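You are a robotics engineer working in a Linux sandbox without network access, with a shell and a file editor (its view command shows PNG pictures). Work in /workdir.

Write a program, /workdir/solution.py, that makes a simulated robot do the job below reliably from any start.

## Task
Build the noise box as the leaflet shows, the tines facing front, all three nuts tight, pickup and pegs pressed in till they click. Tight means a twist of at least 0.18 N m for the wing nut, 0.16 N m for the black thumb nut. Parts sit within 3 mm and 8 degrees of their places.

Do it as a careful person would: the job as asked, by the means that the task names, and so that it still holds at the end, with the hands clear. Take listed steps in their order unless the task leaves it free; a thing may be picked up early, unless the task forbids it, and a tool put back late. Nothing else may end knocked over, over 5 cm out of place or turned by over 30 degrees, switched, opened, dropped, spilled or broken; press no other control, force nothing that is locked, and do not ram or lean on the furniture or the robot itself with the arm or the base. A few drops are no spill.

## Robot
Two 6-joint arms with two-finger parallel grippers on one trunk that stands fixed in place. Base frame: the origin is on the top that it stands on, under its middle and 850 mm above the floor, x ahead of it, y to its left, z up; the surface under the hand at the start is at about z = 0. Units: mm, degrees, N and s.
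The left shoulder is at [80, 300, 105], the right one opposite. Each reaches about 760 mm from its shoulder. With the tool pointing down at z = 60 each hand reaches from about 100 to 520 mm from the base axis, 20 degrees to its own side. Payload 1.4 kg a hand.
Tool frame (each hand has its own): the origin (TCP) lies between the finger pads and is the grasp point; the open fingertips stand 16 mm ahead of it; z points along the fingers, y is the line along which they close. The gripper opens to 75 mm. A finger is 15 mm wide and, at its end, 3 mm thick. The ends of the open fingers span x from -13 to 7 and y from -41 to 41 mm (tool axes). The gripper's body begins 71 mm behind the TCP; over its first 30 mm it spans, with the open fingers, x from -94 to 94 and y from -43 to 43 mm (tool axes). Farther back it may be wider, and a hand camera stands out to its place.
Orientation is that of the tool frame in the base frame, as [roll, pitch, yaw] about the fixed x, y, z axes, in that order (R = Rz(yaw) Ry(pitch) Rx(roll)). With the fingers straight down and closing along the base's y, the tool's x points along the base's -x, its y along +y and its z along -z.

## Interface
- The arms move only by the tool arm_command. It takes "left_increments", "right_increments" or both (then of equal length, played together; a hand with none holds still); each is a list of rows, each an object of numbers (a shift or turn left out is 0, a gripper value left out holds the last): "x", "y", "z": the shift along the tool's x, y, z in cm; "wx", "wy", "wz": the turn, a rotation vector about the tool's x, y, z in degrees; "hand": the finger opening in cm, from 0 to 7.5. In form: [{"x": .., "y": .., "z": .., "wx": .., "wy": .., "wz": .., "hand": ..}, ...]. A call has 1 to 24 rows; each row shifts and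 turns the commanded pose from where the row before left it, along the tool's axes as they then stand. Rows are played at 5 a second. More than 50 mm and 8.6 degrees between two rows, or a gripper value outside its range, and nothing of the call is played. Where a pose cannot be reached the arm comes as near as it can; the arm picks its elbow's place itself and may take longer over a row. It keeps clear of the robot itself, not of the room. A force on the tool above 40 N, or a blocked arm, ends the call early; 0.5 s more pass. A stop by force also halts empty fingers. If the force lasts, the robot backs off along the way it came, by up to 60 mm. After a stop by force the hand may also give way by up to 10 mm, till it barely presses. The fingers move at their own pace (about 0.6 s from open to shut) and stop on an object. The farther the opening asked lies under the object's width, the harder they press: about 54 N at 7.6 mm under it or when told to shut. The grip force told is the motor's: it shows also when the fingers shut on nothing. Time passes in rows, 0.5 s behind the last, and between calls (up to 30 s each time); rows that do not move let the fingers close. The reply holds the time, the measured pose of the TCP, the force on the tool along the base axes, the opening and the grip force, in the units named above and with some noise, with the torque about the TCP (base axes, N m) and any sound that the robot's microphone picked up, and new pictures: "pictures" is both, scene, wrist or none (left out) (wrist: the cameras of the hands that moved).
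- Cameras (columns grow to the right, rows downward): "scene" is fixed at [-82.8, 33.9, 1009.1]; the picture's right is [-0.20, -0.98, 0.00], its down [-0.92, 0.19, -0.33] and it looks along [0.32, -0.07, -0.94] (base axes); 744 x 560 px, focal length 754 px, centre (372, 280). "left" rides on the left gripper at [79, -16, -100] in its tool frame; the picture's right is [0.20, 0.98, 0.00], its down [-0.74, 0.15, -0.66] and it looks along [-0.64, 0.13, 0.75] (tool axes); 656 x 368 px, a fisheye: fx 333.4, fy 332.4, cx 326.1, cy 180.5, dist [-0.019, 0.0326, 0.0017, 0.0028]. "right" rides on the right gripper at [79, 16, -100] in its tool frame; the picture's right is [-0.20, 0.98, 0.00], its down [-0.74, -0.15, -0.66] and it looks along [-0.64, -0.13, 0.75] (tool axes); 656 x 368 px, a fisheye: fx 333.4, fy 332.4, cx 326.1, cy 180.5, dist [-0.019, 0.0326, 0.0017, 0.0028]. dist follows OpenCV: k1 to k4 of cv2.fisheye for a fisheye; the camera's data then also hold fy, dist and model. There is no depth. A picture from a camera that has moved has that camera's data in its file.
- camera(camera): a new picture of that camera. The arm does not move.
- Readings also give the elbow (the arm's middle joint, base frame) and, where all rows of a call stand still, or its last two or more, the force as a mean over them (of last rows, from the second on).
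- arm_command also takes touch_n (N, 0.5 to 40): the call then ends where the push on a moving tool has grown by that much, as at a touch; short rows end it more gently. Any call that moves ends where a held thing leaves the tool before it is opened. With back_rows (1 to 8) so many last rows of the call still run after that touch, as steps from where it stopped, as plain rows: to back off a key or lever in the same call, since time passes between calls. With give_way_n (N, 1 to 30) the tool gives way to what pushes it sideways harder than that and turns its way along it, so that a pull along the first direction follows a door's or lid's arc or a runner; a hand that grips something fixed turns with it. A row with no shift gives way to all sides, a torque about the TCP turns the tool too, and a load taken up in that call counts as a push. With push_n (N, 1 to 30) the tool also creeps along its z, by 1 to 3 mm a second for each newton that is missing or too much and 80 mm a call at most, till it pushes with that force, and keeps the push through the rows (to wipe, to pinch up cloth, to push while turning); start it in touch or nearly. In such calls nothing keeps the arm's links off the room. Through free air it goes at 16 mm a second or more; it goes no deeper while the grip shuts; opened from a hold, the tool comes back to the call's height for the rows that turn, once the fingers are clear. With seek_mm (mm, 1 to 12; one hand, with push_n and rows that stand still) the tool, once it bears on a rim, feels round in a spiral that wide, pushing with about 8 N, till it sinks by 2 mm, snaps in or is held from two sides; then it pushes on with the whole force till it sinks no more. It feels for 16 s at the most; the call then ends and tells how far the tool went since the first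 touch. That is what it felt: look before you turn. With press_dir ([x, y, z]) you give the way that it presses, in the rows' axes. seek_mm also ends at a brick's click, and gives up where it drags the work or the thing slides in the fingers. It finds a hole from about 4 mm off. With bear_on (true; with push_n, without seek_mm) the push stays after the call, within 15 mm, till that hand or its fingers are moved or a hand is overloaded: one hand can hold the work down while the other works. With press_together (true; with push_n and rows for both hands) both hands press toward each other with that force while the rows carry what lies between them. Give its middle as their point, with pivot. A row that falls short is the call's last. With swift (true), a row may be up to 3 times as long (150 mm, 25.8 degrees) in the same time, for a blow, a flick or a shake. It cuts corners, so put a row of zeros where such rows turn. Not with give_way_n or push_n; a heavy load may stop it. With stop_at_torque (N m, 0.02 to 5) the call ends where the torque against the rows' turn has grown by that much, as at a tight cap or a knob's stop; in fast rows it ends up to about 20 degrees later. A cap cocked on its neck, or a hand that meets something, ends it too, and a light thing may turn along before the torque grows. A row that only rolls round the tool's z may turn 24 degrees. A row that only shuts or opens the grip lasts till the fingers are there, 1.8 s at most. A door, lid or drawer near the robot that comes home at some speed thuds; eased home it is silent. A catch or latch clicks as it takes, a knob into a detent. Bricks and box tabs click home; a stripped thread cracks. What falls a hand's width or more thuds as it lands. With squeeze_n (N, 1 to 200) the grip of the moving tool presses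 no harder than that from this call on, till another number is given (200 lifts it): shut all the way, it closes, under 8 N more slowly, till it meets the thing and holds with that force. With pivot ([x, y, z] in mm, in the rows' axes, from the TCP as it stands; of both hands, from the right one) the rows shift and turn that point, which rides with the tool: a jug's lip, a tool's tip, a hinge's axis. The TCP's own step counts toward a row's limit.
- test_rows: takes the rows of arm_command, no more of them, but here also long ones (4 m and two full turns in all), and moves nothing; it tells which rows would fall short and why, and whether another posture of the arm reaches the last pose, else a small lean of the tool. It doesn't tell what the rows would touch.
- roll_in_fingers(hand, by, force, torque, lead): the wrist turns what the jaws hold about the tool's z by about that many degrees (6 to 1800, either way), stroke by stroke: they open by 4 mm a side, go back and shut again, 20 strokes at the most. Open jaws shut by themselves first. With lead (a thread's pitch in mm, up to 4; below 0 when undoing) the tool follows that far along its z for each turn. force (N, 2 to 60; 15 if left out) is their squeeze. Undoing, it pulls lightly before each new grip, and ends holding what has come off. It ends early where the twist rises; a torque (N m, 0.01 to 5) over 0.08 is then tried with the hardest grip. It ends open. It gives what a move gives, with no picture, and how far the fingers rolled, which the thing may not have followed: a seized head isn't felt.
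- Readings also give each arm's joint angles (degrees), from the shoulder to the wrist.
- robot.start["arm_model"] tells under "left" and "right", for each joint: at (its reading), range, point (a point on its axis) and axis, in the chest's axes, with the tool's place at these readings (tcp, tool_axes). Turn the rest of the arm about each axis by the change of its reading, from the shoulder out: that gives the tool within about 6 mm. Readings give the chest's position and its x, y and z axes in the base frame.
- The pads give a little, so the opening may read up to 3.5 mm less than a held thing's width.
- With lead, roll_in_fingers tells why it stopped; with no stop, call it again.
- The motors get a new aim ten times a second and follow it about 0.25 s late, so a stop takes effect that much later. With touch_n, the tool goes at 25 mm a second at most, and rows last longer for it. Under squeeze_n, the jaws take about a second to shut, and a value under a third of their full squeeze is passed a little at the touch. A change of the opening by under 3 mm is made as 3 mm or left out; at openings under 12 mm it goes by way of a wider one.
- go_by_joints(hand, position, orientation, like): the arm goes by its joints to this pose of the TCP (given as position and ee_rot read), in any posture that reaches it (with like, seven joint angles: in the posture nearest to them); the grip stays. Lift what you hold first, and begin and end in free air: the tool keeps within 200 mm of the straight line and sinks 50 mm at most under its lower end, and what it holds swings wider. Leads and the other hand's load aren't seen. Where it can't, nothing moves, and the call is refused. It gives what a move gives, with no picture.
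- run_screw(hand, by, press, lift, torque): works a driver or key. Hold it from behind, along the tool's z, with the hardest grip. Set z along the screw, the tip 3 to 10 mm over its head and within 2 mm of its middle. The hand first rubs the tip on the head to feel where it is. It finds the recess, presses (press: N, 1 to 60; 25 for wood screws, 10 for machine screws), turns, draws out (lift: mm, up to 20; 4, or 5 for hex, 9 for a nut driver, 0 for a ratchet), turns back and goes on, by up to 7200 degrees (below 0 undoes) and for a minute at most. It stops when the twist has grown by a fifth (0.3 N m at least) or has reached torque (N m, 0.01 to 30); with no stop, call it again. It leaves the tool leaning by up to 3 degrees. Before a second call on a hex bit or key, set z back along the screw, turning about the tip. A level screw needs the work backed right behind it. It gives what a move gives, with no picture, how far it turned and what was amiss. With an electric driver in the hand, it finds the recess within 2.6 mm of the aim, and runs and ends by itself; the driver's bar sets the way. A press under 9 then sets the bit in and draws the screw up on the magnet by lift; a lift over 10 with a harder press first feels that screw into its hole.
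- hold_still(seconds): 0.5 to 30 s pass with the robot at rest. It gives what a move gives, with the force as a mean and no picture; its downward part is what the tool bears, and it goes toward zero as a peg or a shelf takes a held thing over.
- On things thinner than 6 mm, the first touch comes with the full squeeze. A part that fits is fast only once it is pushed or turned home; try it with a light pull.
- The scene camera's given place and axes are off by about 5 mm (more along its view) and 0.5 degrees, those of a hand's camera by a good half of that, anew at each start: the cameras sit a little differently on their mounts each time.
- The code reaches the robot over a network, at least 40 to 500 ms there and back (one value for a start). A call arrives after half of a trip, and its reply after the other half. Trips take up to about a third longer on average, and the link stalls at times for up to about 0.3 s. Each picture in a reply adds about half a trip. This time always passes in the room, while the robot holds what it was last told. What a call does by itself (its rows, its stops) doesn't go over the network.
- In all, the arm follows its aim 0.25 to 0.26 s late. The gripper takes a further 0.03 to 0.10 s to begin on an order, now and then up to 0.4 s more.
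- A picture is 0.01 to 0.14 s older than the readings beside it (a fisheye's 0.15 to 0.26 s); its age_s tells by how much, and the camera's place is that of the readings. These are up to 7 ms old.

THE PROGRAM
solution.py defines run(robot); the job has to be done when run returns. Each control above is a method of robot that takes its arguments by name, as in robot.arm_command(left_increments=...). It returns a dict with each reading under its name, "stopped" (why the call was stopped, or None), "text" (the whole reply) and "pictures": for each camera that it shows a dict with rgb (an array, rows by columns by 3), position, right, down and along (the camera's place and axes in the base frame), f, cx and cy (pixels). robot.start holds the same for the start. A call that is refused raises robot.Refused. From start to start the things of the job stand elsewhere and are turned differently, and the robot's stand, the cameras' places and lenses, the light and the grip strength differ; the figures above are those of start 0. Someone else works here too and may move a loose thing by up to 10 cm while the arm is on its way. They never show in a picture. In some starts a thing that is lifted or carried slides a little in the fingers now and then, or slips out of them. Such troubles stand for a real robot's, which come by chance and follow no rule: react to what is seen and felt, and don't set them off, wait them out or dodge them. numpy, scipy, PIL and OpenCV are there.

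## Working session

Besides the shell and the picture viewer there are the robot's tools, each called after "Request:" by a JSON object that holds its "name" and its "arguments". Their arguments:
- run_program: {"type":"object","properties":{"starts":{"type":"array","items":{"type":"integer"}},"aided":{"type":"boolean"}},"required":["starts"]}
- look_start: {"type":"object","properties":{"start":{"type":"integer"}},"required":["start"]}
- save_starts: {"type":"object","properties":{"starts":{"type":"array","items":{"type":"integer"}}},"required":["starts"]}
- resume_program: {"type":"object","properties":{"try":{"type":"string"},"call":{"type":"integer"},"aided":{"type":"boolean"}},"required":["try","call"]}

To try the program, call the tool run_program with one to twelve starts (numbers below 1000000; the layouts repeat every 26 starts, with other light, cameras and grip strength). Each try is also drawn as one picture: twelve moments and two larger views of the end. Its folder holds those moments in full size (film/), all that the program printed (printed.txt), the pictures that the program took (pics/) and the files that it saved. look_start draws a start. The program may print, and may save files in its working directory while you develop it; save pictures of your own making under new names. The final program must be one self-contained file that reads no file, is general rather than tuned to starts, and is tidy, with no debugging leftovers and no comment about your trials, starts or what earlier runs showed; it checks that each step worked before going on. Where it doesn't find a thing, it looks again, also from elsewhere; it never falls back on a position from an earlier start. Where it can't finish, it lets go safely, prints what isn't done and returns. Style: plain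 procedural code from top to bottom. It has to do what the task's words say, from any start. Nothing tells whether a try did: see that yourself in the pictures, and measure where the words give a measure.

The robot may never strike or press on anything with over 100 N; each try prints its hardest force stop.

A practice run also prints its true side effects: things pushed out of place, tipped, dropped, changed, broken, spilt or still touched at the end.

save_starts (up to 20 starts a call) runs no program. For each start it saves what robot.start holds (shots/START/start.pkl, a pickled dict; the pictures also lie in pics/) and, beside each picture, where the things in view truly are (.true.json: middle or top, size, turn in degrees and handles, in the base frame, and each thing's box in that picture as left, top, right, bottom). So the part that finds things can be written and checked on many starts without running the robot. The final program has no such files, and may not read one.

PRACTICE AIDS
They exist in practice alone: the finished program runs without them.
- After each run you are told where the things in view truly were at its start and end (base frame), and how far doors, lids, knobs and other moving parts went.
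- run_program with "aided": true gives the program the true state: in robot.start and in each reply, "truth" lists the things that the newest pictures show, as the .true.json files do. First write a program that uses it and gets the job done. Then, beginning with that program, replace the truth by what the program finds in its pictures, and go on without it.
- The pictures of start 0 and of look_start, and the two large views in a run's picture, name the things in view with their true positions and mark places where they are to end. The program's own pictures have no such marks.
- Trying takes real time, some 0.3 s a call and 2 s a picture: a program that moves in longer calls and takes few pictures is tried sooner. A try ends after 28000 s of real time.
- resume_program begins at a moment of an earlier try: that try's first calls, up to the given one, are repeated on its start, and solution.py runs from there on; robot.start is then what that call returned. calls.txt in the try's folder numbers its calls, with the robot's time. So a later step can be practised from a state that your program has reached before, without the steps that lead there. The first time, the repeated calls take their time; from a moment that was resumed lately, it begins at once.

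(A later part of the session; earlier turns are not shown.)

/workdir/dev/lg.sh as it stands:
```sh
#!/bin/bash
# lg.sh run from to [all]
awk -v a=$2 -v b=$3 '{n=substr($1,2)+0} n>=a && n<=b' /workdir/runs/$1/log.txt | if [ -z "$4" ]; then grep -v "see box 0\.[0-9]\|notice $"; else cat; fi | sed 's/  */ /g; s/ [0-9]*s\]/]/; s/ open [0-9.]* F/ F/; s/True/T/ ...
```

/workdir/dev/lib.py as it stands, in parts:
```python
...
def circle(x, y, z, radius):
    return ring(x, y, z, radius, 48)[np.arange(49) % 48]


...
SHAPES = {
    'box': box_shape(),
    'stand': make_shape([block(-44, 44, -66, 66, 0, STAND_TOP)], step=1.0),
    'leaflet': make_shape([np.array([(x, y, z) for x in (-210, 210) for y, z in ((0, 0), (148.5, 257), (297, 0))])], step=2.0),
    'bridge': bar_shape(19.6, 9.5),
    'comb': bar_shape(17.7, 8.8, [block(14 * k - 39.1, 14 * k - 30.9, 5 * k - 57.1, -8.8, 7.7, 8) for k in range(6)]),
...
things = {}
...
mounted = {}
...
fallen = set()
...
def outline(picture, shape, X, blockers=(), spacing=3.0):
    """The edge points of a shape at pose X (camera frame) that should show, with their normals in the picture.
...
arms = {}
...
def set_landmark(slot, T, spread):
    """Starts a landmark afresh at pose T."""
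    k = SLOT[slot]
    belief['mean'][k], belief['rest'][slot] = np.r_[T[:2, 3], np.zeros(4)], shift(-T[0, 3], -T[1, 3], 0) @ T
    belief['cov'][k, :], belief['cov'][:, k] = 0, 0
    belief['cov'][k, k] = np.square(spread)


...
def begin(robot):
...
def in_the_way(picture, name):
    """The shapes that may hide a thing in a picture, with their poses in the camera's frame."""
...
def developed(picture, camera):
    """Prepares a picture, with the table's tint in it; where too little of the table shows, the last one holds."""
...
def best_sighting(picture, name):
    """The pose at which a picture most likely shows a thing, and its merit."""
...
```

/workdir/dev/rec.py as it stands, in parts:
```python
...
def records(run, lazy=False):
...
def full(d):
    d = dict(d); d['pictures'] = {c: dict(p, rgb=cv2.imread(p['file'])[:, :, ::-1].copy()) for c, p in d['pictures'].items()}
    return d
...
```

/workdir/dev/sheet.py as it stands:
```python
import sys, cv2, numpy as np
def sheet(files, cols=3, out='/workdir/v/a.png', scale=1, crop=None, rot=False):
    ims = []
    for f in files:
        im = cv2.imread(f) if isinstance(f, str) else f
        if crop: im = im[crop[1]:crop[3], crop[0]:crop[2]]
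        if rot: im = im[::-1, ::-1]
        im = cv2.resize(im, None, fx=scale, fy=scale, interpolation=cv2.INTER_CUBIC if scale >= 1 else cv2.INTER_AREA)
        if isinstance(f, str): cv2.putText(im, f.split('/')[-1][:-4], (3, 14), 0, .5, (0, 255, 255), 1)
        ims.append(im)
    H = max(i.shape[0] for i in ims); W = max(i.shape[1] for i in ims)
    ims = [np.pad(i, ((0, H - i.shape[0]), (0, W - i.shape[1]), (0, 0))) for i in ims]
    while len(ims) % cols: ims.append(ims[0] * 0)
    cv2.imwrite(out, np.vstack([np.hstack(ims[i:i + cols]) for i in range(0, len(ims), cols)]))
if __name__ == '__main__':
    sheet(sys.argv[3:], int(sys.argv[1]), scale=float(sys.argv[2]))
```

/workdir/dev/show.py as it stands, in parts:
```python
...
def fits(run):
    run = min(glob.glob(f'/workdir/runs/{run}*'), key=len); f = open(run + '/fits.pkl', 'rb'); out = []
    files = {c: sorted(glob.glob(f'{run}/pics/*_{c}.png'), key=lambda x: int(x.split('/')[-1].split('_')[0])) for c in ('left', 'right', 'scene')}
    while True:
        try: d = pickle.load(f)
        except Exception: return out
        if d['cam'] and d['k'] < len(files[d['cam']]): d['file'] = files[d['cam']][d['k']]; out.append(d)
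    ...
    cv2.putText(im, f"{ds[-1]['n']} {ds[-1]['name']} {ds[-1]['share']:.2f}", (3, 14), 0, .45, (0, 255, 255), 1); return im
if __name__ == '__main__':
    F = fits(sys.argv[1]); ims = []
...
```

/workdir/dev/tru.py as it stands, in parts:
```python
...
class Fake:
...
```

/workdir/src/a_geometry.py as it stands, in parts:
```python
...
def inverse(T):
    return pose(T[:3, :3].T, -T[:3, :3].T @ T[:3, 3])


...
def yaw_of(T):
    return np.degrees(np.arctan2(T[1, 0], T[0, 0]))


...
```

Request:
{"name": "run_program", "arguments": {"starts": [158,159,160,161,162,164,165,166], "aided": true}}

```text
start 158: the program ran to its end; ended at 350 s after 179 calls; force stops 0; side effects: none; picture: runs/037_start158/film.png
truly, at the start (base frame, mm): noise box body middle [276.0, -30.0, 55.0], turned -92.0 degrees; walnut bridge middle [493.0, -288.0, 5.0], turned -92.0 degrees; tine comb middle [438.0, 61.0, 5.0], turned -71.0 degrees; long black sleeve middle [131.0, -81.0, 15.0], turned -124.0 degrees; large bell middle [164.0, -256.0, 12.0], turned -113.0 degrees; short white sleeve middle [242.0, -254.0, 11.0], turned -117.0 degrees; small bell middle [376.0, -276.0, 10.0], turned -91.0 degrees; wing nut middle [438.0, -41.0, 9.0], turned -2.0 degrees; wing nut middle [403.0, -97.0, 9.0], turned 10.0 degrees; orange pickup middle [429.0, -164.0, 11.0], turned -85.0 degrees; black thumb nut middle [459.0, -103.0, 5.0], turned -100.0 degrees; short spring peg middle [359.0, 209.0, 36.0], turned -95.0 degrees; long spring peg middle [407.0, 249.0, 50.0], turned -95.0 degrees; red tone peg middle [319.0, 257.0, 35.0], turned -95.0 degrees; yellow tone peg middle [403.0, 205.0, 43.0], turned -95.0 degrees; green tone peg middle [315.0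, 213.0, 51.0], turned -95.0 degrees
truly, at the end (base frame, mm): noise box body middle [276.0, -30.0, 55.0], turned -92.0 degrees; walnut bridge middle [267.0, 38.0, 48.0], turned 88.0 degrees; tine comb middle [218.0, 44.0, 48.0], turned -89.0 degrees; long black sleeve middle [131.0, -81.0, 15.0], turned -124.0 degrees; large bell middle [164.0, -256.0, 12.0], turned -113.0 degrees; short white sleeve middle [242.0, -254.0, 11.0], turned -117.0 degrees; small bell middle [376.0, -276.0, 10.0], turned -91.0 degrees; wing nut middle [438.0, -41.0, 9.0], turned -2.0 degrees; wing nut middle [403.0, -97.0, 9.0], turned 10.0 degrees; orange pickup middle [429.0, -164.0, 11.0], turned -85.0 degrees; black thumb nut middle [459.0, -103.0, 5.0], turned -100.0 degrees; short spring peg middle [359.0, 209.0, 36.0], turned -95.0 degrees; long spring peg middle [407.0, 249.0, 50.0], turned -95.0 degrees; red tone peg middle [319.0, 257.0, 35.0], turned -95.0 degrees; yellow tone peg middle [403.0, 205.0, 43.0], turned -95.0 degrees; green tone peg middle [315.0, 213.0, 51.0], turned -95.0 degrees
bridge OK 32+89 [([383,-47,5],0)] 
comb FAILED 121+58 [([218,44,48],0)] there is no room to take |there is no room to take |there is no room to take |there is no room to take

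start 159: the program ran to its end; ended at 588 s after 267 calls; force stops 0; side effects: none; picture: runs/037_start159/film.png
truly, at the start (base frame, mm): noise box body middle [232.0, 4.0, 55.0], turned -98.0 degrees; walnut bridge middle [408.0, -264.0, 5.0], turned -112.0 degrees; tine comb middle [404.0, 125.0, 5.0], turned -71.0 degrees; long black sleeve middle [89.0, -121.0, 15.0], turned -70.0 degrees; large bell middle [217.0, -316.0, 12.0], turned -125.0 degrees; short white sleeve middle [231.0, -246.0, 11.0], turned -97.0 degrees; small bell middle [339.0, -266.0, 10.0], turned -88.0 degrees; wing nut middle [417.0, 24.0, 9.0], turned -34.0 degrees; wing nut middle [402.0, -62.0, 9.0], turned 11.0 degrees; orange pickup middle [409.0, -145.0, 11.0], turned -88.0 degrees; black thumb nut middle [363.0, -166.0, 5.0], turned -82.0 degrees; short spring peg middle [239.0, 231.0, 36.0], turned -86.0 degrees; long spring peg middle [279.0, 277.0, 50.0], turned -86.0 degrees; red tone peg middle [192.0, 272.0, 35.0], turned -86.0 degrees; yellow tone peg middle [282.0, 233.0, 43.0], turned -86.0 degrees; green tone peg middle [195.0, 228.0, 51.0], turned -86.0 degrees
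truly, at the end (base frame, mm): noise box body middle [232.0, 4.0, 55.0], turned -98.0 degrees; walnut bridge middle [229.0, 72.0, 48.0], turned -98.0 degrees; tine comb middle [206.0, 76.0, 58.0], turned -98.0 degrees; long black sleeve middle [89.0, -121.0, 15.0], turned -70.0 degrees; large bell middle [217.0, -316.0, 12.0], turned -125.0 degrees; short white sleeve middle [231.0, -246.0, 11.0], turned -97.0 degrees; small bell middle [339.0, -266.0, 10.0], turned -88.0 degrees; wing nut middle [417.0, 24.0, 9.0], turned -34.0 degrees; wing nut middle [402.0, -62.0, 9.0], turned 11.0 degrees; orange pickup middle [409.0, -145.0, 11.0], turned -88.0 degrees; black thumb nut middle [363.0, -166.0, 5.0], turned -82.0 degrees; short spring peg middle [239.0, 231.0, 36.0], turned -86.0 degrees; long spring peg middle [279.0, 277.0, 50.0], turned -86.0 degrees; yellow tone peg middle [282.0, 233.0, 43.0], turned -86.0 degrees; green tone peg middle [195.0, 228.0, 51.0], turned -86.0 degrees; blue tone peg middle [236.0, 274.0, 59.0], turned -86.0 degrees
bridge OK 32+93 [([366,-93,10],90)] 
comb OK 125+142 [([375,64,5],180)] the fingers do not get round

start 160: the program ran to its end; ended at 357 s after 193 calls; force stops 0; side effects: none; picture: runs/037_start160/film.png
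truly, at the start (base frame, mm): noise box body middle [199.0, -18.0, 55.0], turned -83.0 degrees; walnut bridge middle [397.0, -292.0, 5.0], turned -68.0 degrees; tine comb middle [391.0, 135.0, 5.0], turned -97.0 degrees; long black sleeve middle [146.0, -232.0, 15.0], turned -80.0 degrees; large bell middle [215.0, -334.0, 12.0], turned -102.0 degrees; short white sleeve middle [360.0, -95.0, 11.0], turned -84.0 degrees; small bell middle [327.0, -314.0, 10.0], turned -74.0 degrees; wing nut middle [350.0, 27.0, 9.0], turned -17.0 degrees; wing nut middle [344.0, -41.0, 9.0], turned -18.0 degrees; orange pickup middle [393.0, -148.0, 11.0], turned -69.0 degrees; black thumb nut middle [218.0, -255.0, 5.0], turned -87.0 degrees; short spring peg middle [247.0, 237.0, 36.0], turned -89.0 degrees; long spring peg middle [291.0, 281.0, 50.0], turned -89.0 degrees; red tone peg middle [203.0, 280.0, 35.0], turned -89.0 degrees; yellow tone peg middle [291.0, 237.0, 43.0], turned -89.0 degrees; green tone peg middle [203.0, 236.0, 51.0], turned -89.0 degrees
truly, at the end (base frame, mm): noise box body middle [198.0, -18.0, 55.0], turned -83.0 degrees; walnut bridge middle [179.0, 48.0, 48.0], turned 97.0 degrees; tine comb middle [155.0, 45.0, 58.0], turned -83.0 degrees; long black sleeve middle [146.0, -232.0, 15.0], turned -80.0 degrees; large bell middle [215.0, -334.0, 12.0], turned -102.0 degrees; short white sleeve middle [360.0, -95.0, 11.0], turned -84.0 degrees; small bell middle [327.0, -314.0, 10.0], turned -74.0 degrees; wing nut middle [350.0, 27.0, 9.0], turned -17.0 degrees; wing nut middle [344.0, -41.0, 9.0], turned -18.0 degrees; orange pickup middle [393.0, -148.0, 11.0], turned -69.0 degrees; black thumb nut middle [218.0, -255.0, 5.0], turned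 -87.0 degrees; long spring peg middle [291.0, 281.0, 50.0], turned -89.0 degrees; yellow tone peg middle [291.0, 237.0, 43.0], turned -89.0 degrees; blue tone peg middle [247.0, 281.0, 59.0], turned -89.0 degrees; wooden peg rack middle [247.0, 259.0, 9.0], turned -89.0 degrees; noise box leaflet middle [550.0, -106.0, 133.0], turned -89.0 degrees
bridge OK 32+62 [([363,-187,5],180)] 
comb OK 94+99 [([303,95,5],0)] the held thing left the tool; the commanded pose is now the measured one []| cannot be lifted

start 161: the program ran to its end; ended at 395 s after 189 calls; force stops 0; side effects: none; picture: runs/037_start161/film.png
truly, at the start (base frame, mm): noise box body middle [260.0, -25.0, 55.0], turned -90.0 degrees; walnut bridge middle [389.0, -339.0, 5.0], turned -77.0 degrees; tine comb middle [426.0, 91.0, 5.0], turned -65.0 degrees; long black sleeve middle [357.0, -197.0, 15.0], turned -126.0 degrees; large bell middle [162.0, -258.0, 12.0], turned -89.0 degrees; short white sleeve middle [394.0, -202.0, 11.0], turned -96.0 degrees; small bell middle [501.0, -238.0, 10.0], turned -74.0 degrees; wing nut middle [391.0, -5.0, 9.0], turned -30.0 degrees; wing nut middle [430.0, -99.0, 9.0], turned 39.0 degrees; orange pickup middle [430.0, -155.0, 11.0], turned -92.0 degrees; black thumb nut middle [280.0, -258.0, 5.0], turned -59.0 degrees; short spring peg middle [231.0, 157.0, 36.0], turned -79.0 degrees; long spring peg middle [266.0, 209.0, 50.0], turned -79.0 degrees; red tone peg middle [179.0, 192.0, 35.0], turned -79.0 degrees; yellow tone peg middle [274.0, 166.0, 43.0], turned -79.0 degrees; green tone peg middle [188.0, 149.0, 51.0], turned -79.0 degrees
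truly, at the end (base frame, mm): noise box body middle [260.0, -25.0, 55.0], turned -90.0 degrees; walnut bridge middle [247.0, 43.0, 48.0], turned 90.0 degrees; tine comb middle [223.0, 44.0, 58.0], turned -89.0 degrees; long black sleeve middle [357.0, -197.0, 15.0], turned -126.0 degrees; large bell middle [162.0, -258.0, 12.0], turned -89.0 degrees; short white sleeve middle [394.0, -202.0, 11.0], turned -96.0 degrees; small bell middle [501.0, -238.0, 10.0], turned -74.0 degrees; wing nut middle [391.0, -5.0, 9.0], turned -30.0 degrees; wing nut middle [430.0, -99.0, 9.0], turned 39.0 degrees; orange pickup middle [430.0, -155.0, 11.0], turned -92.0 degrees; black thumb nut middle [280.0, -258.0, 5.0], turned -59.0 degrees; short spring peg middle [231.0, 157.0, 36.0], turned -79.0 degrees; long spring peg middle [266.0, 209.0, 50.0], turned -79.0 degrees; yellow tone peg middle [274.0, 166.0, 43.0], turned -79.0 degrees; green tone peg middle [188.0, 149.0, 51.0], turned -79.0 degrees; wooden peg rack middle [227.0, 179.0, 9.0], turned -79.0 degrees
bridge OK 56+64 [([399,-287,5],0)]  did not get to its place
comb OK 120+69 [([429,88,5],0)]

start 162: the program ran to its end; ended at 310 s after 163 calls; force stops 0; side effects: none; picture: runs/037_start162/film.png
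truly, at the start (base frame, mm): noise box body middle [272.0, 15.0, 55.0], turned -90.0 degrees; walnut bridge middle [431.0, -280.0, 5.0], turned -90.0 degrees; tine comb middle [449.0, 58.0, 5.0], turned -89.0 degrees; long black sleeve middle [264.0, -177.0, 15.0], turned -119.0 degrees; large bell middle [166.0, -298.0, 12.0], turned -84.0 degrees; short white sleeve middle [196.0, -204.0, 11.0], turned -65.0 degrees; small bell middle [338.0, -284.0, 10.0], turned -104.0 degrees; wing nut middle [402.0, -33.0, 9.0], turned -7.0 degrees; wing nut middle [463.0, -25.0, 9.0], turned 36.0 degrees; orange pickup middle [383.0, -163.0, 11.0], turned -70.0 degrees; black thumb nut middle [272.0, -279.0, 5.0], turned -130.0 degrees; short spring peg middle [363.0, 203.0, 36.0], turned -75.0 degrees; long spring peg middle [392.0, 258.0, 51.0], turned -77.0 degrees; red tone peg middle [309.0, 234.0, 35.0], turned -75.0 degrees; yellow tone peg middle [406.0, 214.0, 43.0], turned -75.0 degrees; green tone peg middle [321.0, 191.0, 51.0], turned -75.0 degrees
truly, at the end (base frame, mm): noise box body middle [272.0, 15.0, 55.0], turned -90.0 degrees; walnut bridge middle [260.0, 83.0, 48.0], turned 90.0 degrees; tine comb middle [236.0, 83.0, 58.0], turned -90.0 degrees; long black sleeve middle [264.0, -177.0, 15.0], turned -119.0 degrees; large bell middle [166.0, -298.0, 12.0], turned -84.0 degrees; short white sleeve middle [196.0, -204.0, 11.0], turned -65.0 degrees; small bell middle [338.0, -284.0, 10.0], turned -104.0 degrees; wing nut middle [402.0, -33.0, 9.0], turned -7.0 degrees; wing nut middle [463.0, -25.0, 9.0], turned 29.0 degrees; orange pickup middle [383.0, -163.0, 11.0], turned -70.0 degrees; black thumb nut middle [272.0, -279.0, 5.0], turned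 -130.0 degrees; short spring peg middle [363.0, 203.0, 36.0], turned -75.0 degrees; long spring peg middle [394.0, 257.0, 50.0], turned -77.0 degrees; red tone peg middle [309.0, 234.0, 35.0], turned -75.0 degrees; yellow tone peg middle [406.0, 214.0, 43.0], turned -75.0 degrees; green tone peg middle [321.0, 191.0, 51.0], turned -75.0 degrees
bridge OK 32+71 [([445,-5,5],180)] 
comb OK 103+60 [([450,58,5],0)]

start 164: the program ran to its end; ended at 328 s after 171 calls; force stops 0; side effects: none; picture: runs/037_start164/film.png
truly, at the start (base frame, mm): noise box body middle [209.0, -39.0, 55.0], turned -74.0 degrees; walnut bridge middle [384.0, -291.0, 5.0], turned -106.0 degrees; tine comb middle [391.0, 60.0, 5.0], turned -83.0 degrees; long black sleeve middle [171.0, -216.0, 15.0], turned -98.0 degrees; large bell middle [188.0, -283.0, 12.0], turned -110.0 degrees; short white sleeve middle [277.0, -241.0, 11.0], turned -64.0 degrees; small bell middle [294.0, -292.0, 10.0], turned -100.0 degrees; wing nut middle [362.0, -35.0, 9.0], turned 13.0 degrees; wing nut middle [417.0, -105.0, 9.0], turned 0.0 degrees; orange pickup middle [415.0, -179.0, 11.0], turned -81.0 degrees; black thumb nut middle [359.0, -204.0, 5.0], turned -77.0 degrees; short spring peg middle [244.0, 182.0, 36.0], turned -79.0 degrees; long spring peg middle [278.0, 233.0, 50.0], turned -79.0 degrees; red tone peg middle [192.0, 216.0, 35.0], turned -79.0 degrees; yellow tone peg middle [287.0, 190.0, 43.0], turned -79.0 degrees; green tone peg middle [201.0, 173.0, 51.0], turned -79.0 degrees
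truly, at the end (base frame, mm): noise box body middle [209.0, -39.0, 55.0], turned -74.0 degrees; walnut bridge middle [180.0, 23.0, 48.0], turned -74.0 degrees; tine comb middle [156.0, 16.0, 58.0], turned -74.0 degrees; long black sleeve middle [171.0, -216.0, 15.0], turned -98.0 degrees; large bell middle [188.0, -283.0, 12.0], turned -110.0 degrees; short white sleeve middle [277.0, -241.0, 11.0], turned -64.0 degrees; small bell middle [294.0, -292.0, 10.0], turned -100.0 degrees; wing nut middle [362.0, -35.0, 9.0], turned 13.0 degrees; wing nut middle [417.0, -105.0, 9.0], turned 0.0 degrees; orange pickup middle [415.0, -179.0, 11.0], turned -81.0 degrees; black thumb nut middle [359.0, -204.0, 5.0], turned -77.0 degrees; short spring peg middle [244.0, 182.0, 36.0], turned -79.0 degrees; long spring peg middle [278.0, 233.0, 50.0], turned -79.0 degrees; yellow tone peg middle [287.0, 190.0, 43.0], turned -79.0 degrees; green tone peg middle [201.0, 173.0, 51.0], turned -79.0 degrees; wooden peg rack middle [240.0, 203.0, 9.0], turned -79.0 degrees
bridge OK 33+69 [([336,-103,5],0)] 
comb OK 102+69 [([392,60,5],0)]

start 165: the program ran to its end; ended at 394 s after 184 calls; force stops 0; side effects: none; picture: runs/037_start165/film.png
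truly, at the start (base frame, mm): noise box body middle [221.0, -40.0, 55.0], turned -105.0 degrees; walnut bridge middle [461.0, -271.0, 5.0], turned -75.0 degrees; tine comb middle [394.0, 68.0, 5.0], turned -87.0 degrees; long black sleeve middle [69.0, -119.0, 15.0], turned -108.0 degrees; large bell middle [189.0, -305.0, 12.0], turned -112.0 degrees; short white sleeve middle [239.0, -213.0, 11.0], turned -110.0 degrees; small bell middle [327.0, -279.0, 10.0], turned -111.0 degrees; wing nut middle [411.0, -52.0, 9.0], turned -20.0 degrees; wing nut middle [390.0, -90.0, 9.0], turned 10.0 degrees; orange pickup middle [384.0, -136.0, 11.0], turned -82.0 degrees; black thumb nut middle [370.0, -219.0, 5.0], turned -112.0 degrees; short spring peg middle [210.0, 181.0, 36.0], turned -97.0 degrees; long spring peg middle [259.0, 219.0, 50.0], turned -97.0 degrees; red tone peg middle [172.0, 230.0, 35.0], turned -97.0 degrees; yellow tone peg middle [254.0, 176.0, 43.0], turned -97.0 degrees; green tone peg middle [166.0, 187.0, 51.0], turned -97.0 degrees
truly, at the end (base frame, mm): noise box body middle [221.0, -40.0, 55.0], turned -105.0 degrees; walnut bridge middle [227.0, 29.0, 48.0], turned -105.0 degrees; tine comb middle [395.0, 65.0, 5.0], turned -86.0 degrees; long black sleeve middle [69.0, -119.0, 15.0], turned -108.0 degrees; large bell middle [189.0, -305.0, 12.0], turned -112.0 degrees; short white sleeve middle [239.0, -213.0, 11.0], turned -110.0 degrees; small bell middle [327.0, -279.0, 10.0], turned -111.0 degrees; wing nut middle [411.0, -52.0, 9.0], turned -20.0 degrees; wing nut middle [390.0, -90.0, 9.0], turned 10.0 degrees; orange pickup middle [384.0, -136.0, 11.0], turned -82.0 degrees; black thumb nut middle [370.0, -219.0, 5.0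], turned -112.0 degrees; short spring peg middle [210.0, 181.0, 36.0], turned -97.0 degrees; long spring peg middle [259.0, 219.0, 50.0], turned -97.0 degrees; red tone peg middle [172.0, 230.0, 35.0], turned -97.0 degrees; yellow tone peg middle [254.0, 176.0, 43.0], turned -97.0 degrees; green tone peg middle [166.0, 187.0, 51.0], turned -97.0 degrees
bridge OK 32+74 [([350,-11,5],180)] 
comb FAILED 106+78 [([395,65,5],0)]  is no longer in its place| is no longer in its place| is no longer in its place| is no longer in its place

start 166: the program ran to its end; ended at 428 s after 206 calls; force stops 0; side effects: none; picture: runs/037_start166/film.png
truly, at the start (base frame, mm): noise box body middle [203.0, -25.0, 55.0], turned -76.0 degrees; walnut bridge middle [389.0, -296.0, 5.0], turned -83.0 degrees; tine comb middle [369.0, 86.0, 5.0], turned -95.0 degrees; long black sleeve middle [165.0, -240.0, 15.0], turned -68.0 degrees; large bell middle [228.0, -328.0, 12.0], turned -81.0 degrees; short white sleeve middle [241.0, -247.0, 11.0], turned -110.0 degrees; small bell middle [333.0, -340.0, 10.0], turned -104.0 degrees; wing nut middle [399.0, -8.0, 9.0], turned 9.0 degrees; wing nut middle [411.0, -121.0, 9.0], turned -15.0 degrees; orange pickup middle [386.0, -189.0, 11.0], turned -64.0 degrees; black thumb nut middle [310.0, -200.0, 5.0], turned -85.0 degrees; short spring peg middle [325.0, 172.0, 36.0], turned -91.0 degrees; long spring peg middle [370.0, 215.0, 50.0], turned -91.0 degrees; red tone peg middle [282.0, 216.0, 35.0], turned -91.0 degrees; yellow tone peg middle [369.0, 171.0, 43.0], turned -91.0 degrees; green tone peg middle [281.0, 172.0, 51.0], turned -91.0 degrees
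truly, at the end (base frame, mm): noise box body middle [203.0, -25.0, 55.0], turned -76.0 degrees; walnut bridge middle [176.0, 38.0, 48.0], turned -76.0 degrees; tine comb middle [153.0, 33.0, 58.0], turned -76.0 degrees; long black sleeve middle [165.0, -240.0, 15.0], turned -68.0 degrees; large bell middle [228.0, -328.0, 12.0], turned -81.0 degrees; short white sleeve middle [241.0, -247.0, 11.0], turned -110.0 degrees; small bell middle [333.0, -340.0, 10.0], turned -104.0 degrees; wing nut middle [399.0, -8.0, 9.0], turned 9.0 degrees; wing nut middle [411.0, -121.0, 9.0], turned -15.0 degrees; orange pickup middle [386.0, -189.0, 11.0], turned -64.0 degrees; black thumb nut middle [310.0, -200.0, 5.0], turned -85.0 degrees; short spring peg middle [325.0, 172.0, 36.0], turned -91.0 degrees; long spring peg middle [370.0, 215.0, 50.0], turned -91.0 degrees; red tone peg middle [282.0, 216.0, 35.0], turned -91.0 degrees; yellow tone peg middle [369.0, 171.0, 43.0], turned -91.0 degrees; green tone peg middle [281.0, 172.0, 51.0], turned -91.0 degrees
bridge OK 32+63 [([392,-296,5],0)] 
comb OK 95+111 [([243,37,48],180)]  cannot be set down| cannot be set down| cannot be set down
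```

```bash
cd /workdir/dev; ./lg.sh 037_start165 106 135; echo; ./lg.sh 037_start166 100 150 | grep -v "settle\|glide"; echo; ./lg.sh 037_start160 104 135 | grep -v "settle"
```

```text
[106] mounted bridge T 0.87/1.56 128 z 0.7 yaw 0
[106] STATE 106 before comb
[106] PLAN comb ('left', 'tilt 0')
[107] travel right T [278.3 -307.8 341.4]
[109] travel left T [401.6 59.7 73.5]
[110] see comb 0.9 0.92/1.74 560 [0.2 0.1 -0.4 0 0 0]
[112] see comb 0.9 0.93/1.66 651 [0.1 0 -0.2 0.1 0.1 0]
[112] settle T 0 [-1.5 1.1 -2.7 0.3 0.3 0.1]
[113] glide T [-1.5 1.1 0.3 0.3 0.2 0.1]
[114] see comb 0.9 0.92/1.45 718 [0 -0.5 -0.2 0 0 -0.1]
[115] settle T 1 [0.5 -0.6 0.8 -0.3 -0.5 0]
[116] see comb 0.9 0.91/1.44 717 [0 0.2 -0.2 0 0.1 -0.1]
[118] load T 0.89/1.38 697 [0.1 0.1 0 0.4 0 -0.1] rel [-89.4 173.3 -53.2 0 0 17.9] F [-0.9 0.2 1.5]
[119] glide T [2.0 -1.2 6.9 -0.7 -0.9 0]
[120] load T 0.86/1.34 673 [0 0 0 0 0 0] rel [-90.6 170.7 -36.6 -0.9 0.7 17.9] F [-0.6 0.7 -2.1]
[120] turn 0
[122] SLIP comb [310.9 29.9 126.0]
[122] travel left False [310.9 29.9 126.0]
[122] TROUBLE the comb did not get to its place
[127] travel left T [288.7 290.3 356.0]
[129] FELL [([395.0, 65.0, 5.0], 0)]
[129] STATE 129 fell comb
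[131] travel left T [180.5 79.4 186.7]
[133] mounted comb False 0.24/0.24 99 z 0 yaw 0
[135] travel left T [216.7 8.4 148.9]

[100] see comb 0.9 0.93/1.81 566 [0 0 0 0.1 0 0]
[102] see comb 1.0 0.95/1.79 683 [0.2 0.1 0.4 0.2 0 -0.1]
[104] see comb 0.9 0.92/1.65 738 [0.1 0.2 0.3 0.2 -0.2 -0.1]
[106] see comb 1.0 0.95/1.67 765 [0.1 0 0.3 0.2 -0.1 0]
[108] load T 0.93/1.50 743 [0.2 -0.1 0.1 0.2 -0.1 -0.1] rel [7.3 222.8 -52.6 0.3 -0.2 -19.0] F [1.0 -0.1 0.3]
[110] load T 0.93/1.51 743 [0 0 0 0 0 0] rel [6.1 221.8 -34.9 -0.3 0.4 -19.0] F [0.9 -0.6 -1.1]
[110] turn 0
[111] SOUND heard: thud F [0.6 0.2 0.8] [0.2 -0.3 -0.7]
[112] SLIP comb [161.3 40.0 109.6]
[112] travel left False [161.3 40.0 109.6]
[112] TROUBLE the comb did not get to its place
[116] travel left T [283.4 305.7 347.1]
[118] FELL [([243.0, 37.0, 48.0], 180)]
[118] STATE 118 fell comb
[120] travel left T [168.7 53.8 148.0]
[122] mounted comb False 0.17/0.17 90 z 0 yaw 0
[124] travel left T [191.4 54.5 149.0]
[125] mounted comb False 0.18/0.18 86 z 0 yaw 0
[127] travel left T [139.9 51.9 160.5]
[128] notice comb [222.0 34.7 51.8] t180 h-180 new
[128] PLAN comb ('left', 'tilt -51') fallen [222.0 34.7 51.8] t180 h-180 fits False world 51 17.7
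[131] travel left T [209.4 74.1 118.1]
[132] see comb 0.8 0.85/1.61 409 [-2.9 -0.2 -1.2 0.1 0.1 0.1]
[134] see comb 0.8 0.80/1.20 378 [-0.9 0.7 -0.1 0.4 0.7 0.5]
[136] see comb 0.7 0.73/0.90 292 [0.1 0.1 0.2 0 -0.3 -0.3]
[139] see comb 0.7 0.73/0.88 268 [-0.6 0.5 0.2 0.1 -0.2 -0.1]
[141] load T 0.76/0.88 271 [-0.1 -0.1 0.1 0.1 0 0] rel [17.8 40.7 -0.9 -179.9 -0.5 -0.3] F [-0.3 -0.9 -0.4]
[143] load T 0.73/0.97 278 [0 0 -0.1 -0.3 0.2 0] rel [12.2 37.8 14.5 178.8 0.7 -1.9] F [-1.1 -0.6 -1.4]
[143] RELEASE ('[208.1 179.3 38.2] t59 h-90', 'world -70', 'low 1')
[143] travel left False [206.4 79.7 79.4]
[143] TROUBLE the comb cannot be set down
[146] load T 0.74/1.04 282 [0 0 -0.1 -0.1 0 0] rel [6.6 34.7 16.3 177.7 0.9 -4.5] F [0.6 -0.3 -1.2]
[146] RELEASE ('[208.1 179.3 38.2] t59 h-90', 'world -70', 'low 1')
[146] travel left False [202.2 84.0 82.3]
[146] TROUBLE the comb cannot be set down
[149] load T 0.74/1.09 282 [0 0 0 0 -0.1 0] rel [0.6 31.3 14.8 176.6 0.9 -7.5] F [-0.1 -0.1 -1.3]
[149] RELEASE ('[208.1 179.3 38.2] t59 h-90', 'world -70', 'low 0')
[149] travel left False [197.7 88.6 82.2]
[149] TROUBLE the comb cannot be set down

[105] see comb 0.9 0.90/1.50 747 [0.1 -0.2 -0.1 0.1 -0.2 0]
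[107] load T 0.90/1.43 735 [0.1 0 0.2 0.5 -0.1 0] rel [-56.5 244.3 -52.7 0.1 -0.2 -13.3] F [-1.1 0.9 0.1]
[108] glide T [1.2 -0.3 5.5 -0.4 -0.6 0.1]
[109] load T 0.87/1.43 715 [0 0 0 0 -0.1 0] rel [-57.4 243.1 -34.5 -0.5 0.1 -13.4] F [-0.3 -0.2 -1.7]
[109] turn 0
[111] SLIP comb [191.7 50.4 126.3]
[111] travel left False [191.7 50.4 126.3]
[111] TROUBLE the comb did not get to its place
[116] travel left T [274.4 295.2 337.5]
[118] FELL [([303.0, 95.0, 5.0], 0)]
[118] STATE 118 fell comb
[120] travel left T [153.2 58.5 150.1]
[122] mounted comb False 0.12/0.12 61 z 0 yaw 0
[124] travel left T [181.8 60.8 151.5]
[125] mounted comb False 0.16/0.16 76 z 0 yaw 0
[127] travel left T [178.5 75.3 162.5]
[128] notice comb [308.3 74.2 0] t0 h-23 new
[128] PLAN comb ('right', 'tilt 8')
[129] travel left T [275.4 294.3 339.8]
[132] travel right T [306.3 94.9 75.2]
[133] see comb 1.0 0.96/1.80 505 [-0.2 0.1 -0.4 0 -0.2 0]
[135] see comb 1.0 0.96/1.74 583 [-0.4 0.2 -0.3 0.1 -0.1 0]
```

```bash
cd /workdir/dev; ./lg.sh 037_start165 135 152; echo; ./lg.sh 037_start166 150 175 | grep -v "settle\|glide"; echo; ./lg.sh 037_start160 135 160 | grep -v "settle"; python3 show.py 037_start165 2 600 143w 145w 143 145
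```

```text
[135] travel left T [216.7 8.4 148.9]
[136] mounted comb False 0.16/0.16 82 z 0 yaw 0
[139] travel left T [325.5 34.5 104.3]
[140] notice comb [418.8 51.7 8.8] t180 h-78 new
[140] PLAN comb ('left', 'tilt -45') fallen [418.8 51.7 8.8] t180 h-78 fits False world 45 17.7
[143] travel left T [416.8 93.8 72.3]
[144] see comb 0.6 0.65/1.17 336 [-1.4 -0.2 0.1 -0.6 -1.4 0.1]
[146] see comb 0 0.64/0.85 350 [0 0.5 -0.1 0 -0.7 0]
[146] TROUBLE the comb is no longer in its place
[150] travel left T [287.8 289.0 357.1]
[151] PLAN comb ('right', 'tilt -45') fallen [418.8 52.9 8.7] t179 h-61 fits False world 45 17.7

[152] load T 0.73/1.09 278 [0.1 0 0 0 0 0] rel [-4.4 28.6 16.8 175.7 0.9 -9.7] F [-0.2 -0.3 -1.8]
[152] RELEASE ('[208.1 179.3 38.2] t59 h-90', 'world -70', 'low 0')
[155] travel left T [205.5 210.7 102.4]
[158] dip 10.0 T
[163] travel left T [281.1 308.6 351.7]
[166] travel left T [167.7 55.4 149.0]
[168] mounted comb False 0.15/0.15 79 z 0 yaw 0
[170] travel left T [191.7 56.2 148.9]
[171] mounted comb False 0.18/0.18 86 z 0 yaw 0
[174] travel left T [192.8 186.3 106.4]
[175] notice stand [324.5 201.3 0] t0 h-9 moved 8; comb [201.3 193.7 0] t0 h-16 new
[175] PLAN comb ('left', 'tilt 24')

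[135] see comb 1.0 0.96/1.74 583 [-0.4 0.2 -0.3 0.1 -0.1 0]
[137] glide T [-0.9 0.1 0.2 0.2 0 0.2]
[138] see comb 1.0 0.97/1.68 567 [-0.2 0.3 -0.2 0 -0.1 -0.1]
[140] see comb 0.9 0.95/1.65 552 [-0.3 0.2 -0.3 0 0 0]
[142] load T 0.95/1.61 499 [-0.1 -0.3 0 -0.2 -0.1 0] rel [-12.7 142.9 -53.1 0 -0.1 -55.0] F [-1.0 -0.8 0.1]
[143] STOP stopped in row 5 (right hand): the held thing left the tool; the commanded pose is now the
[144] glide False [-0.8 -2.0 -3.0 -0.5 0.3 0]
[144] TROUBLE the comb cannot be lifted
[149] travel right T [276.4 -302.3 338.6]
[151] travel left T [152.8 58.3 150.8]
[152] mounted comb False 0.13/0.13 72 z 0 yaw 0
[154] travel left T [181.9 58.8 151.7]
[155] mounted comb False 0.15/0.15 69 z 0 yaw 0
[158] travel left T [264.4 85.6 161.3]
[159] notice comb [309.0 76.5 0] t0 h14 new
[159] PLAN comb ('left', 'tilt 32')
no fit at 143
no fit at 145
no fit at 143
no fit at 145Traceback (most recent call last):
  File "/workdir/dev/show.py", line 26, in <module>
    sheet(ims, int(sys.argv[2]))
    ~~~~~^^^^^^^^^^^^^^^^^^^^^^^
  File "/workdir/dev/sheet.py", line 11, in sheet
    H = max(i.shape[0] for i in ims); W = max(i.shape[1] for i in ims)
ValueError: max() iterable argument is empty
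```

```bash
cd /workdir/dev; python3 show.py 037_start165 2 650 144w 146w 144rw 146rw; ./lg.sh 037_start165 139 184 all | grep "notice\|PLAN\|see comb"
```

```text
[140] notice comb [418.8 51.7 8.8] t180 h-78 new
[140] PLAN comb ('left', 'tilt -45') fallen [418.8 51.7 8.8] t180 h-78 fits False world 45 17.7
[144] notice 
[144] see comb 0.6 0.65/1.17 336 [-1.4 -0.2 0.1 -0.6 -1.4 0.1]
[146] see comb 0 0.64/0.85 350 [0 0.5 -0.1 0 -0.7 0]
[151] PLAN comb ('right', 'tilt -45') fallen [418.8 52.9 8.7] t179 h-61 fits False world 45 17.7
[155] notice 
[155] see comb 0.7 0.73/1.14 286 [-2.6 0.4 -1.2 0.3 2.6 -0.4]
[157] see comb 0 0.44/0.56 251 [-1.7 0 0.5 3.3 -0.2 0.2]
[162] PLAN comb ('left', 'tilt -45') fallen [419.3 52.7 9.2] t180 h89 fits False world 45 17.7
[166] notice 
[166] see comb 0.6 0.61/1.15 315 [-2.8 -0.4 0.9 -0.6 -1.6 0.3]
[168] see comb 0 0.62/0.78 330 [-0.9 -0.1 -0.1 -1.0 -0.6 -0.2]
[173] PLAN comb ('right', 'tilt -45') fallen [419.0 54.4 8.7] t180 h-17 fits False world 45 17.7
[177] notice 
[177] see comb 0.8 0.81/1.31 274 [-1.5 0.5 -0.5 0.4 2.3 -0.3]
[179] see comb 0 0.48/0.48 278 [-4.1 -0.7 -1.5 -0.5 0.4 0]
```

View /workdir/v/a.png

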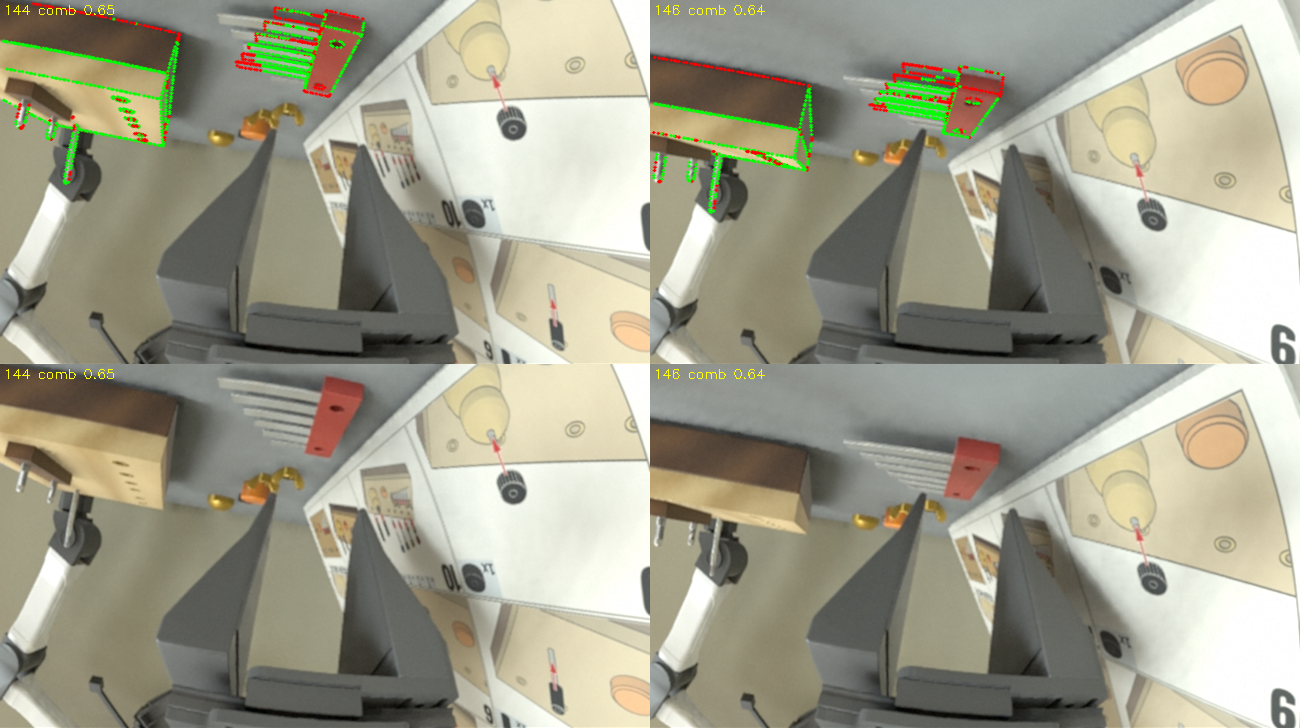

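```bash
cd /workdir/dev; cat d1.py | head -50; cat rec.py | head -60
```

```text
"""detection of the dropped parts: d1.py filter out starts..."""
from tru import *
from rec import *
from sheet import sheet
import time, sys, re
ims = []
for s in map(int, sys.argv[3:]):
    R = records(f'030_start{s}'); begin(Fake(full(R[0][2]))); out = []
    for i, r in enumerate(R):
        if r[0] != 'mark' or not re.search(sys.argv[1], f"{s} {r[1]['name']}"): continue
        m = r[1]; n = m['name']; d = full(R[i - 1][2]); cam, p = list(d['pictures'].items())[0]
        key = [k for k, v in TN.items() if v == n] or ['wing nut']
        lib.camera_pose = lambda p: m['C']; lib.camera_seat = lambda h, mean=None: m['seat']
        L = dict(m['layout']); set_landmark('box', L.pop('box'), (1,) * 6); things.clear(); things.update(L); fallen.clear(); fallen.add(n); arms[cam]['opening'] = m['opening']
        P = developed(p, cam); t0 = time.time(); nc = len(lib.candidates(P, n)); T, w = lib.best_sighting(P, n)
        ts = [t for t in d.get('truth') or [] if t['name'] == key[0]]
        txt = f'{s} {n[:9]:9} c{nc} {time.time() - t0:.0f}s '; im = cv2.resize(cv2.imread(R[i - 1][2]['pictures'][cam]['file']), None, fx=2, fy=2, interpolation=cv2.INTER_CUBIC); px = np.array([328, 184])
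        if T is not None:
            pts = place(T, SHAPES[n]['points']); c = (pts.max(0) + pts.min(0)) / 2
            t = min(ts, key=lambda t: length(t['centre'] - c)) if ts else None
            txt += f"{w:.2f} t{np.degrees(np.arccos(np.clip(T[2, 2], -1, 1))):.0f} z{c[2]:.0f} | " + (f"{t['tilt']} z{t['centre'][2]:.0f} d{length(t['centre'] - c):.0f}" if t else '?')
            e = outline(P, SHAPES[n], inverse(m['C']) @ T, lib.in_the_way(P, n))['pixels']; px = e.mean(0).astype(int)
            for u in e: cv2.circle(im, tuple((2 * u + .5).astype(int)), 1, (255, 0, 255), -1)
        else: txt += f"none | {[(t['tilt'], t['centre'][2]) for t in ts]}"
        im = cv2.copyMakeBorder(im, 200, 200, 200, 200, 0)[2 * px[1] + 75:2 * px[1] + 325, 2 * px[0] + 75:2 * px[0] + 325].copy(); cv2.putText(im, txt[:3] + txt[txt.index('s ', 14) + 1:], (2, 12), 0, .4, (0, 255, 255), 1); ims.append(im)
        print(txt, flush=True)
sheet(ims, 6, out=f'/workdir/v/{sys.argv[2]}.png')
import pickle, glob, cv2, numpy as np, time
class Rec:
    """records every call; notes added with .mark()"""
    def __init__(s, robot):
        s.robot = robot; s.start = robot.start; s.Refused = robot.Refused; s.f = open('rec.pkl', 'wb'); s.n = 0; s.put('start', {}, robot.start)
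    def put(s, name, kw, r):
        d = {k: v for k, v in r.items() if k != 'pictures'}
        d['pictures'] = {c: {k: v for k, v in p.items() if k != 'rgb'} for c, p in (r.get('pictures') or {}).items()}
        pickle.dump((name, kw, d), s.f); s.f.flush()
    def mark(s, tag, **kw): pickle.dump(('mark', dict(kw, tag=tag), {'pictures': {}}), s.f); s.f.flush()
    def __getattr__(s, name):
        def call(**kw):
            try: r = getattr(s.robot, name)(**kw)
            except s.Refused as e:
                print('REFUSED', name, e); pickle.dump((name, kw, {'refused': str(e), 'pictures': {}}), s.f); s.f.flush(); raise
            s.n += 1; s.put(name, kw, r)
            if (r.get('stopped') and 'torque grew' not in r['stopped']) or 'out of reach' in r.get('text', ''): print('  !! call', s.n, name, r.get('stopped'), [l for l in r['text'].split('\n') if 'reach' in l][:1])
            return r
        return call
def records(run, lazy=False):
    run = min(glob.glob(f'/workdir/runs/{run}*'), key=len); out = []; f = open(run + '/rec.pkl', 'rb')
    files = {c: sorted(glob.glob(f'{run}/pics/*_{c}.png'), key=lambda x: int(x.split('/')[-1].split('_')[0])) for c in ('left', 'right', 'scene')}
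    while True:
        try: name, kw, d = pickle.load(f)
        except Exception: break
        for c, p in d['pictures'].items(): p['file'] = files[c].pop(0) if files[c] else None
        out.append((name, kw, d))
    return out
def full(d):
    d = dict(d); d['pictures'] = {c: dict(p, rgb=cv2.imread(p['file'])[:, :, ::-1].copy()) for c, p in d['pictures'].items()}
    return d
class End(BaseException): pass
class Replay:
    class Refused(Exception): pass
    def __init__(s, run):
        s.R = [r for r in records(run) if r[0] != 'mark']; s.start = full(s.R[0][2]); s.n = 0
    def mark(s, *a, **k): pass
    def __getattr__(s, name):
        def call(**kw):
            s.n += 1
            if s.n >= len(s.R) or s.R[s.n][0] != name: raise End(f'{s.n} wanted {name}')
            if 'refused' in s.R[s.n][2]: raise s.Refused(s.R[s.n][2]['refused'])
            return full(s.R[s.n][2])
        return call
```

```bash
cd /workdir/dev; cat > at.py <<'EOF'
"""at.py run n name: the sightings of a part in the picture of call n"""
from tru import *
from rec import records, full
from show import fits
from sheet import sheet
import sys, time
CACHE = {}
def at(run, n):
    if run not in CACHE: CACHE.clear(); CACHE[run] = ([r for r in records(run) if r[0] != 'mark' and 'refused' not in r[2]], fits(run))
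    R, F = CACHE[run]; begin(Fake(full(R[0][2])))
    ds = [d for d in F if d['n'] == n and d['layout'] is not None]
    m = ds[-1] if ds else dict([d for d in F if d['n'] == n][-1], layout=[d for d in F if d['n'] <= n and d['layout'] is not None][-1]['layout'])
    cam, p = list(full(R[n][2])['pictures'].items())[0]
    lib.camera_pose = lambda p: m['C']; lib.camera_seat = lambda h, mean=None: m['seat']
    L = dict(m['layout']); set_landmark('box', L.pop('box'), (1,) * 6); things.clear(); mounted.clear(); things.update(L); arms[cam]['opening'] = m['opening']
    return dict(developed(p, cam), C=m['C'], truth=R[n][2].get('truth'))
def crop(P, name, T, txt, size=250, zoom=2):
    im = cv2.resize(np.ascontiguousarray(P['rgb'][:, :, ::-1]), None, fx=zoom, fy=zoom, interpolation=cv2.INTER_CUBIC)
    e = outline(P, SHAPES[name], inverse(P['C']) @ T, lib.in_the_way(P, name))['pixels']; px = (e.mean(0) * zoom).astype(int) if len(e) else np.array([328, 184]) * zoom
    for u in e: cv2.circle(im, tuple((zoom * u + .5).astype(int)), 1, (255, 0, 255), -1)
    im = cv2.copyMakeBorder(im, size, size, size, size, 0)[px[1] + size // 2:px[1] + size // 2 + size, px[0] + size // 2:px[0] + size // 2 + size].copy(); cv2.putText(im, txt, (2, 12), 0, .4, (0, 255, 255), 1); return im
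if __name__ == '__main__':
    run, n, name = sys.argv[1], int(sys.argv[2]), sys.argv[3]; P = at(run, n); fallen.add(name); things.pop(name, None); ims = []
    s0 = lib.sight
    def s1(p, name, T, span, turn):
        t = time.time(); r = s0(p, name, T, span, turn); txt = f'{T[:3, 3].round()} z{T[2, 2]:.0f} -> {r[0][:3, 3].round()} {yaw_of(r[0]):.0f} w{r[1]:.2f} s{r[2]:.2f}'
        print(txt, f'{time.time() - t:.1f}s'); ims.append(crop(P, name, r[0], txt[txt.index('z'):].replace('.]', ']').replace('. ', ' '), 330)); return r
    lib.sight = s1; lib.best_sighting(P, name); sheet(ims[:12], 4)
EOF
python3 at.py 037_start165 140 comb
```

```text
[422.  37.   0.] z1 -> [419.  55.   0.] -87 w1.82 s0.56 0.4s
[422.  37.   9.] z-1 -> [419.  52.   9.] 93 w1.16 s0.66 0.3s
```

View /workdir/v/a.png

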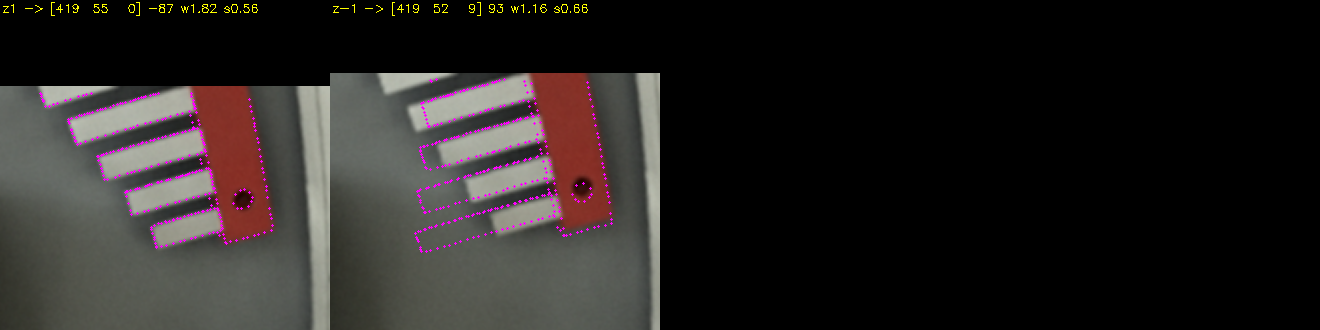

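```bash
cd /workdir/runs; for f in 02[5-9]*/log.txt 03[2-7]*/log.txt; do awk -v f=$(dirname $f) '/PLAN/ {p=$4" "$5} /glide|travel|dip|bear|settle|turn /{last=$3} /left the tool/ {n=$1; getline a; getline b; print f, n, p, "after", last, "|", substr(a,1,70), "|", substr(b,1,70)}' $f; done 2>/dev/null | sed 's/  */ /g' | cut -c1-220; grep -l "slipped out" 02[5-9]*/log.txt 03[2-7]*/log.txt
```

```text
026_start11 [531 small bell after turn | [532 1233s] travel right False [232.0 -195.6 112.0] | [532 1233s] TROUBLE the small bell did not get to its place
028_start29 [497 large bell after turn | [498 1253s] travel right False [239.0 -278.7 77.4] | [498 1253s] TROUBLE the large bell did not get to its place
028_start38 [268 right wing after settle | [269 666s] glide False [-0.8 0.8 -0.5 -0.0 -0.1 0.0] | [269 666s] TROUBLE the right wing nut cannot be lifted
028_start40 [47 bridge ('right', after turn | [48 97s] travel right False [418.0 -140.9 84.5] | [48 97s] TROUBLE the bridge did not get to its place
028_start40 [442 pickup ('right', after turn | [443 1057s] travel right False [382.1 -156.8 131.0] | [443 1057s] TROUBLE the pickup did not get to its place
029_start114 [912 short spring after turn | [913 2019s] travel left False [332.4 118.4 133.0] | [913 2019s] TROUBLE the short spring did not get to its place
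029_start121 [46 bridge ('right', after glide | [47 102s] glide False [-0.7 0.2 -0.1 0.0 0.0 0.0] | [47 102s] TROUBLE the bridge cannot be lifted
029_start122 [523 white sleeve after turn | [524 1391s] travel right False [220.3 -207.3 96.1] | [524 1391s] TROUBLE the white sleeve did not get to its place
037_start160 [143 comb ('right', after settle | [144 267s] glide False [-0.8 -2.0 -3.0 -0.5 0.3 0.0] | [144 267s] TROUBLE the comb cannot be lifted
037_start161 [73 bridge ('right', after turn | [74 169s] SLIP bridge [391.4 -241.5 94.4] | [74 169s] travel right False [391.4 -241.5 94.4]
```

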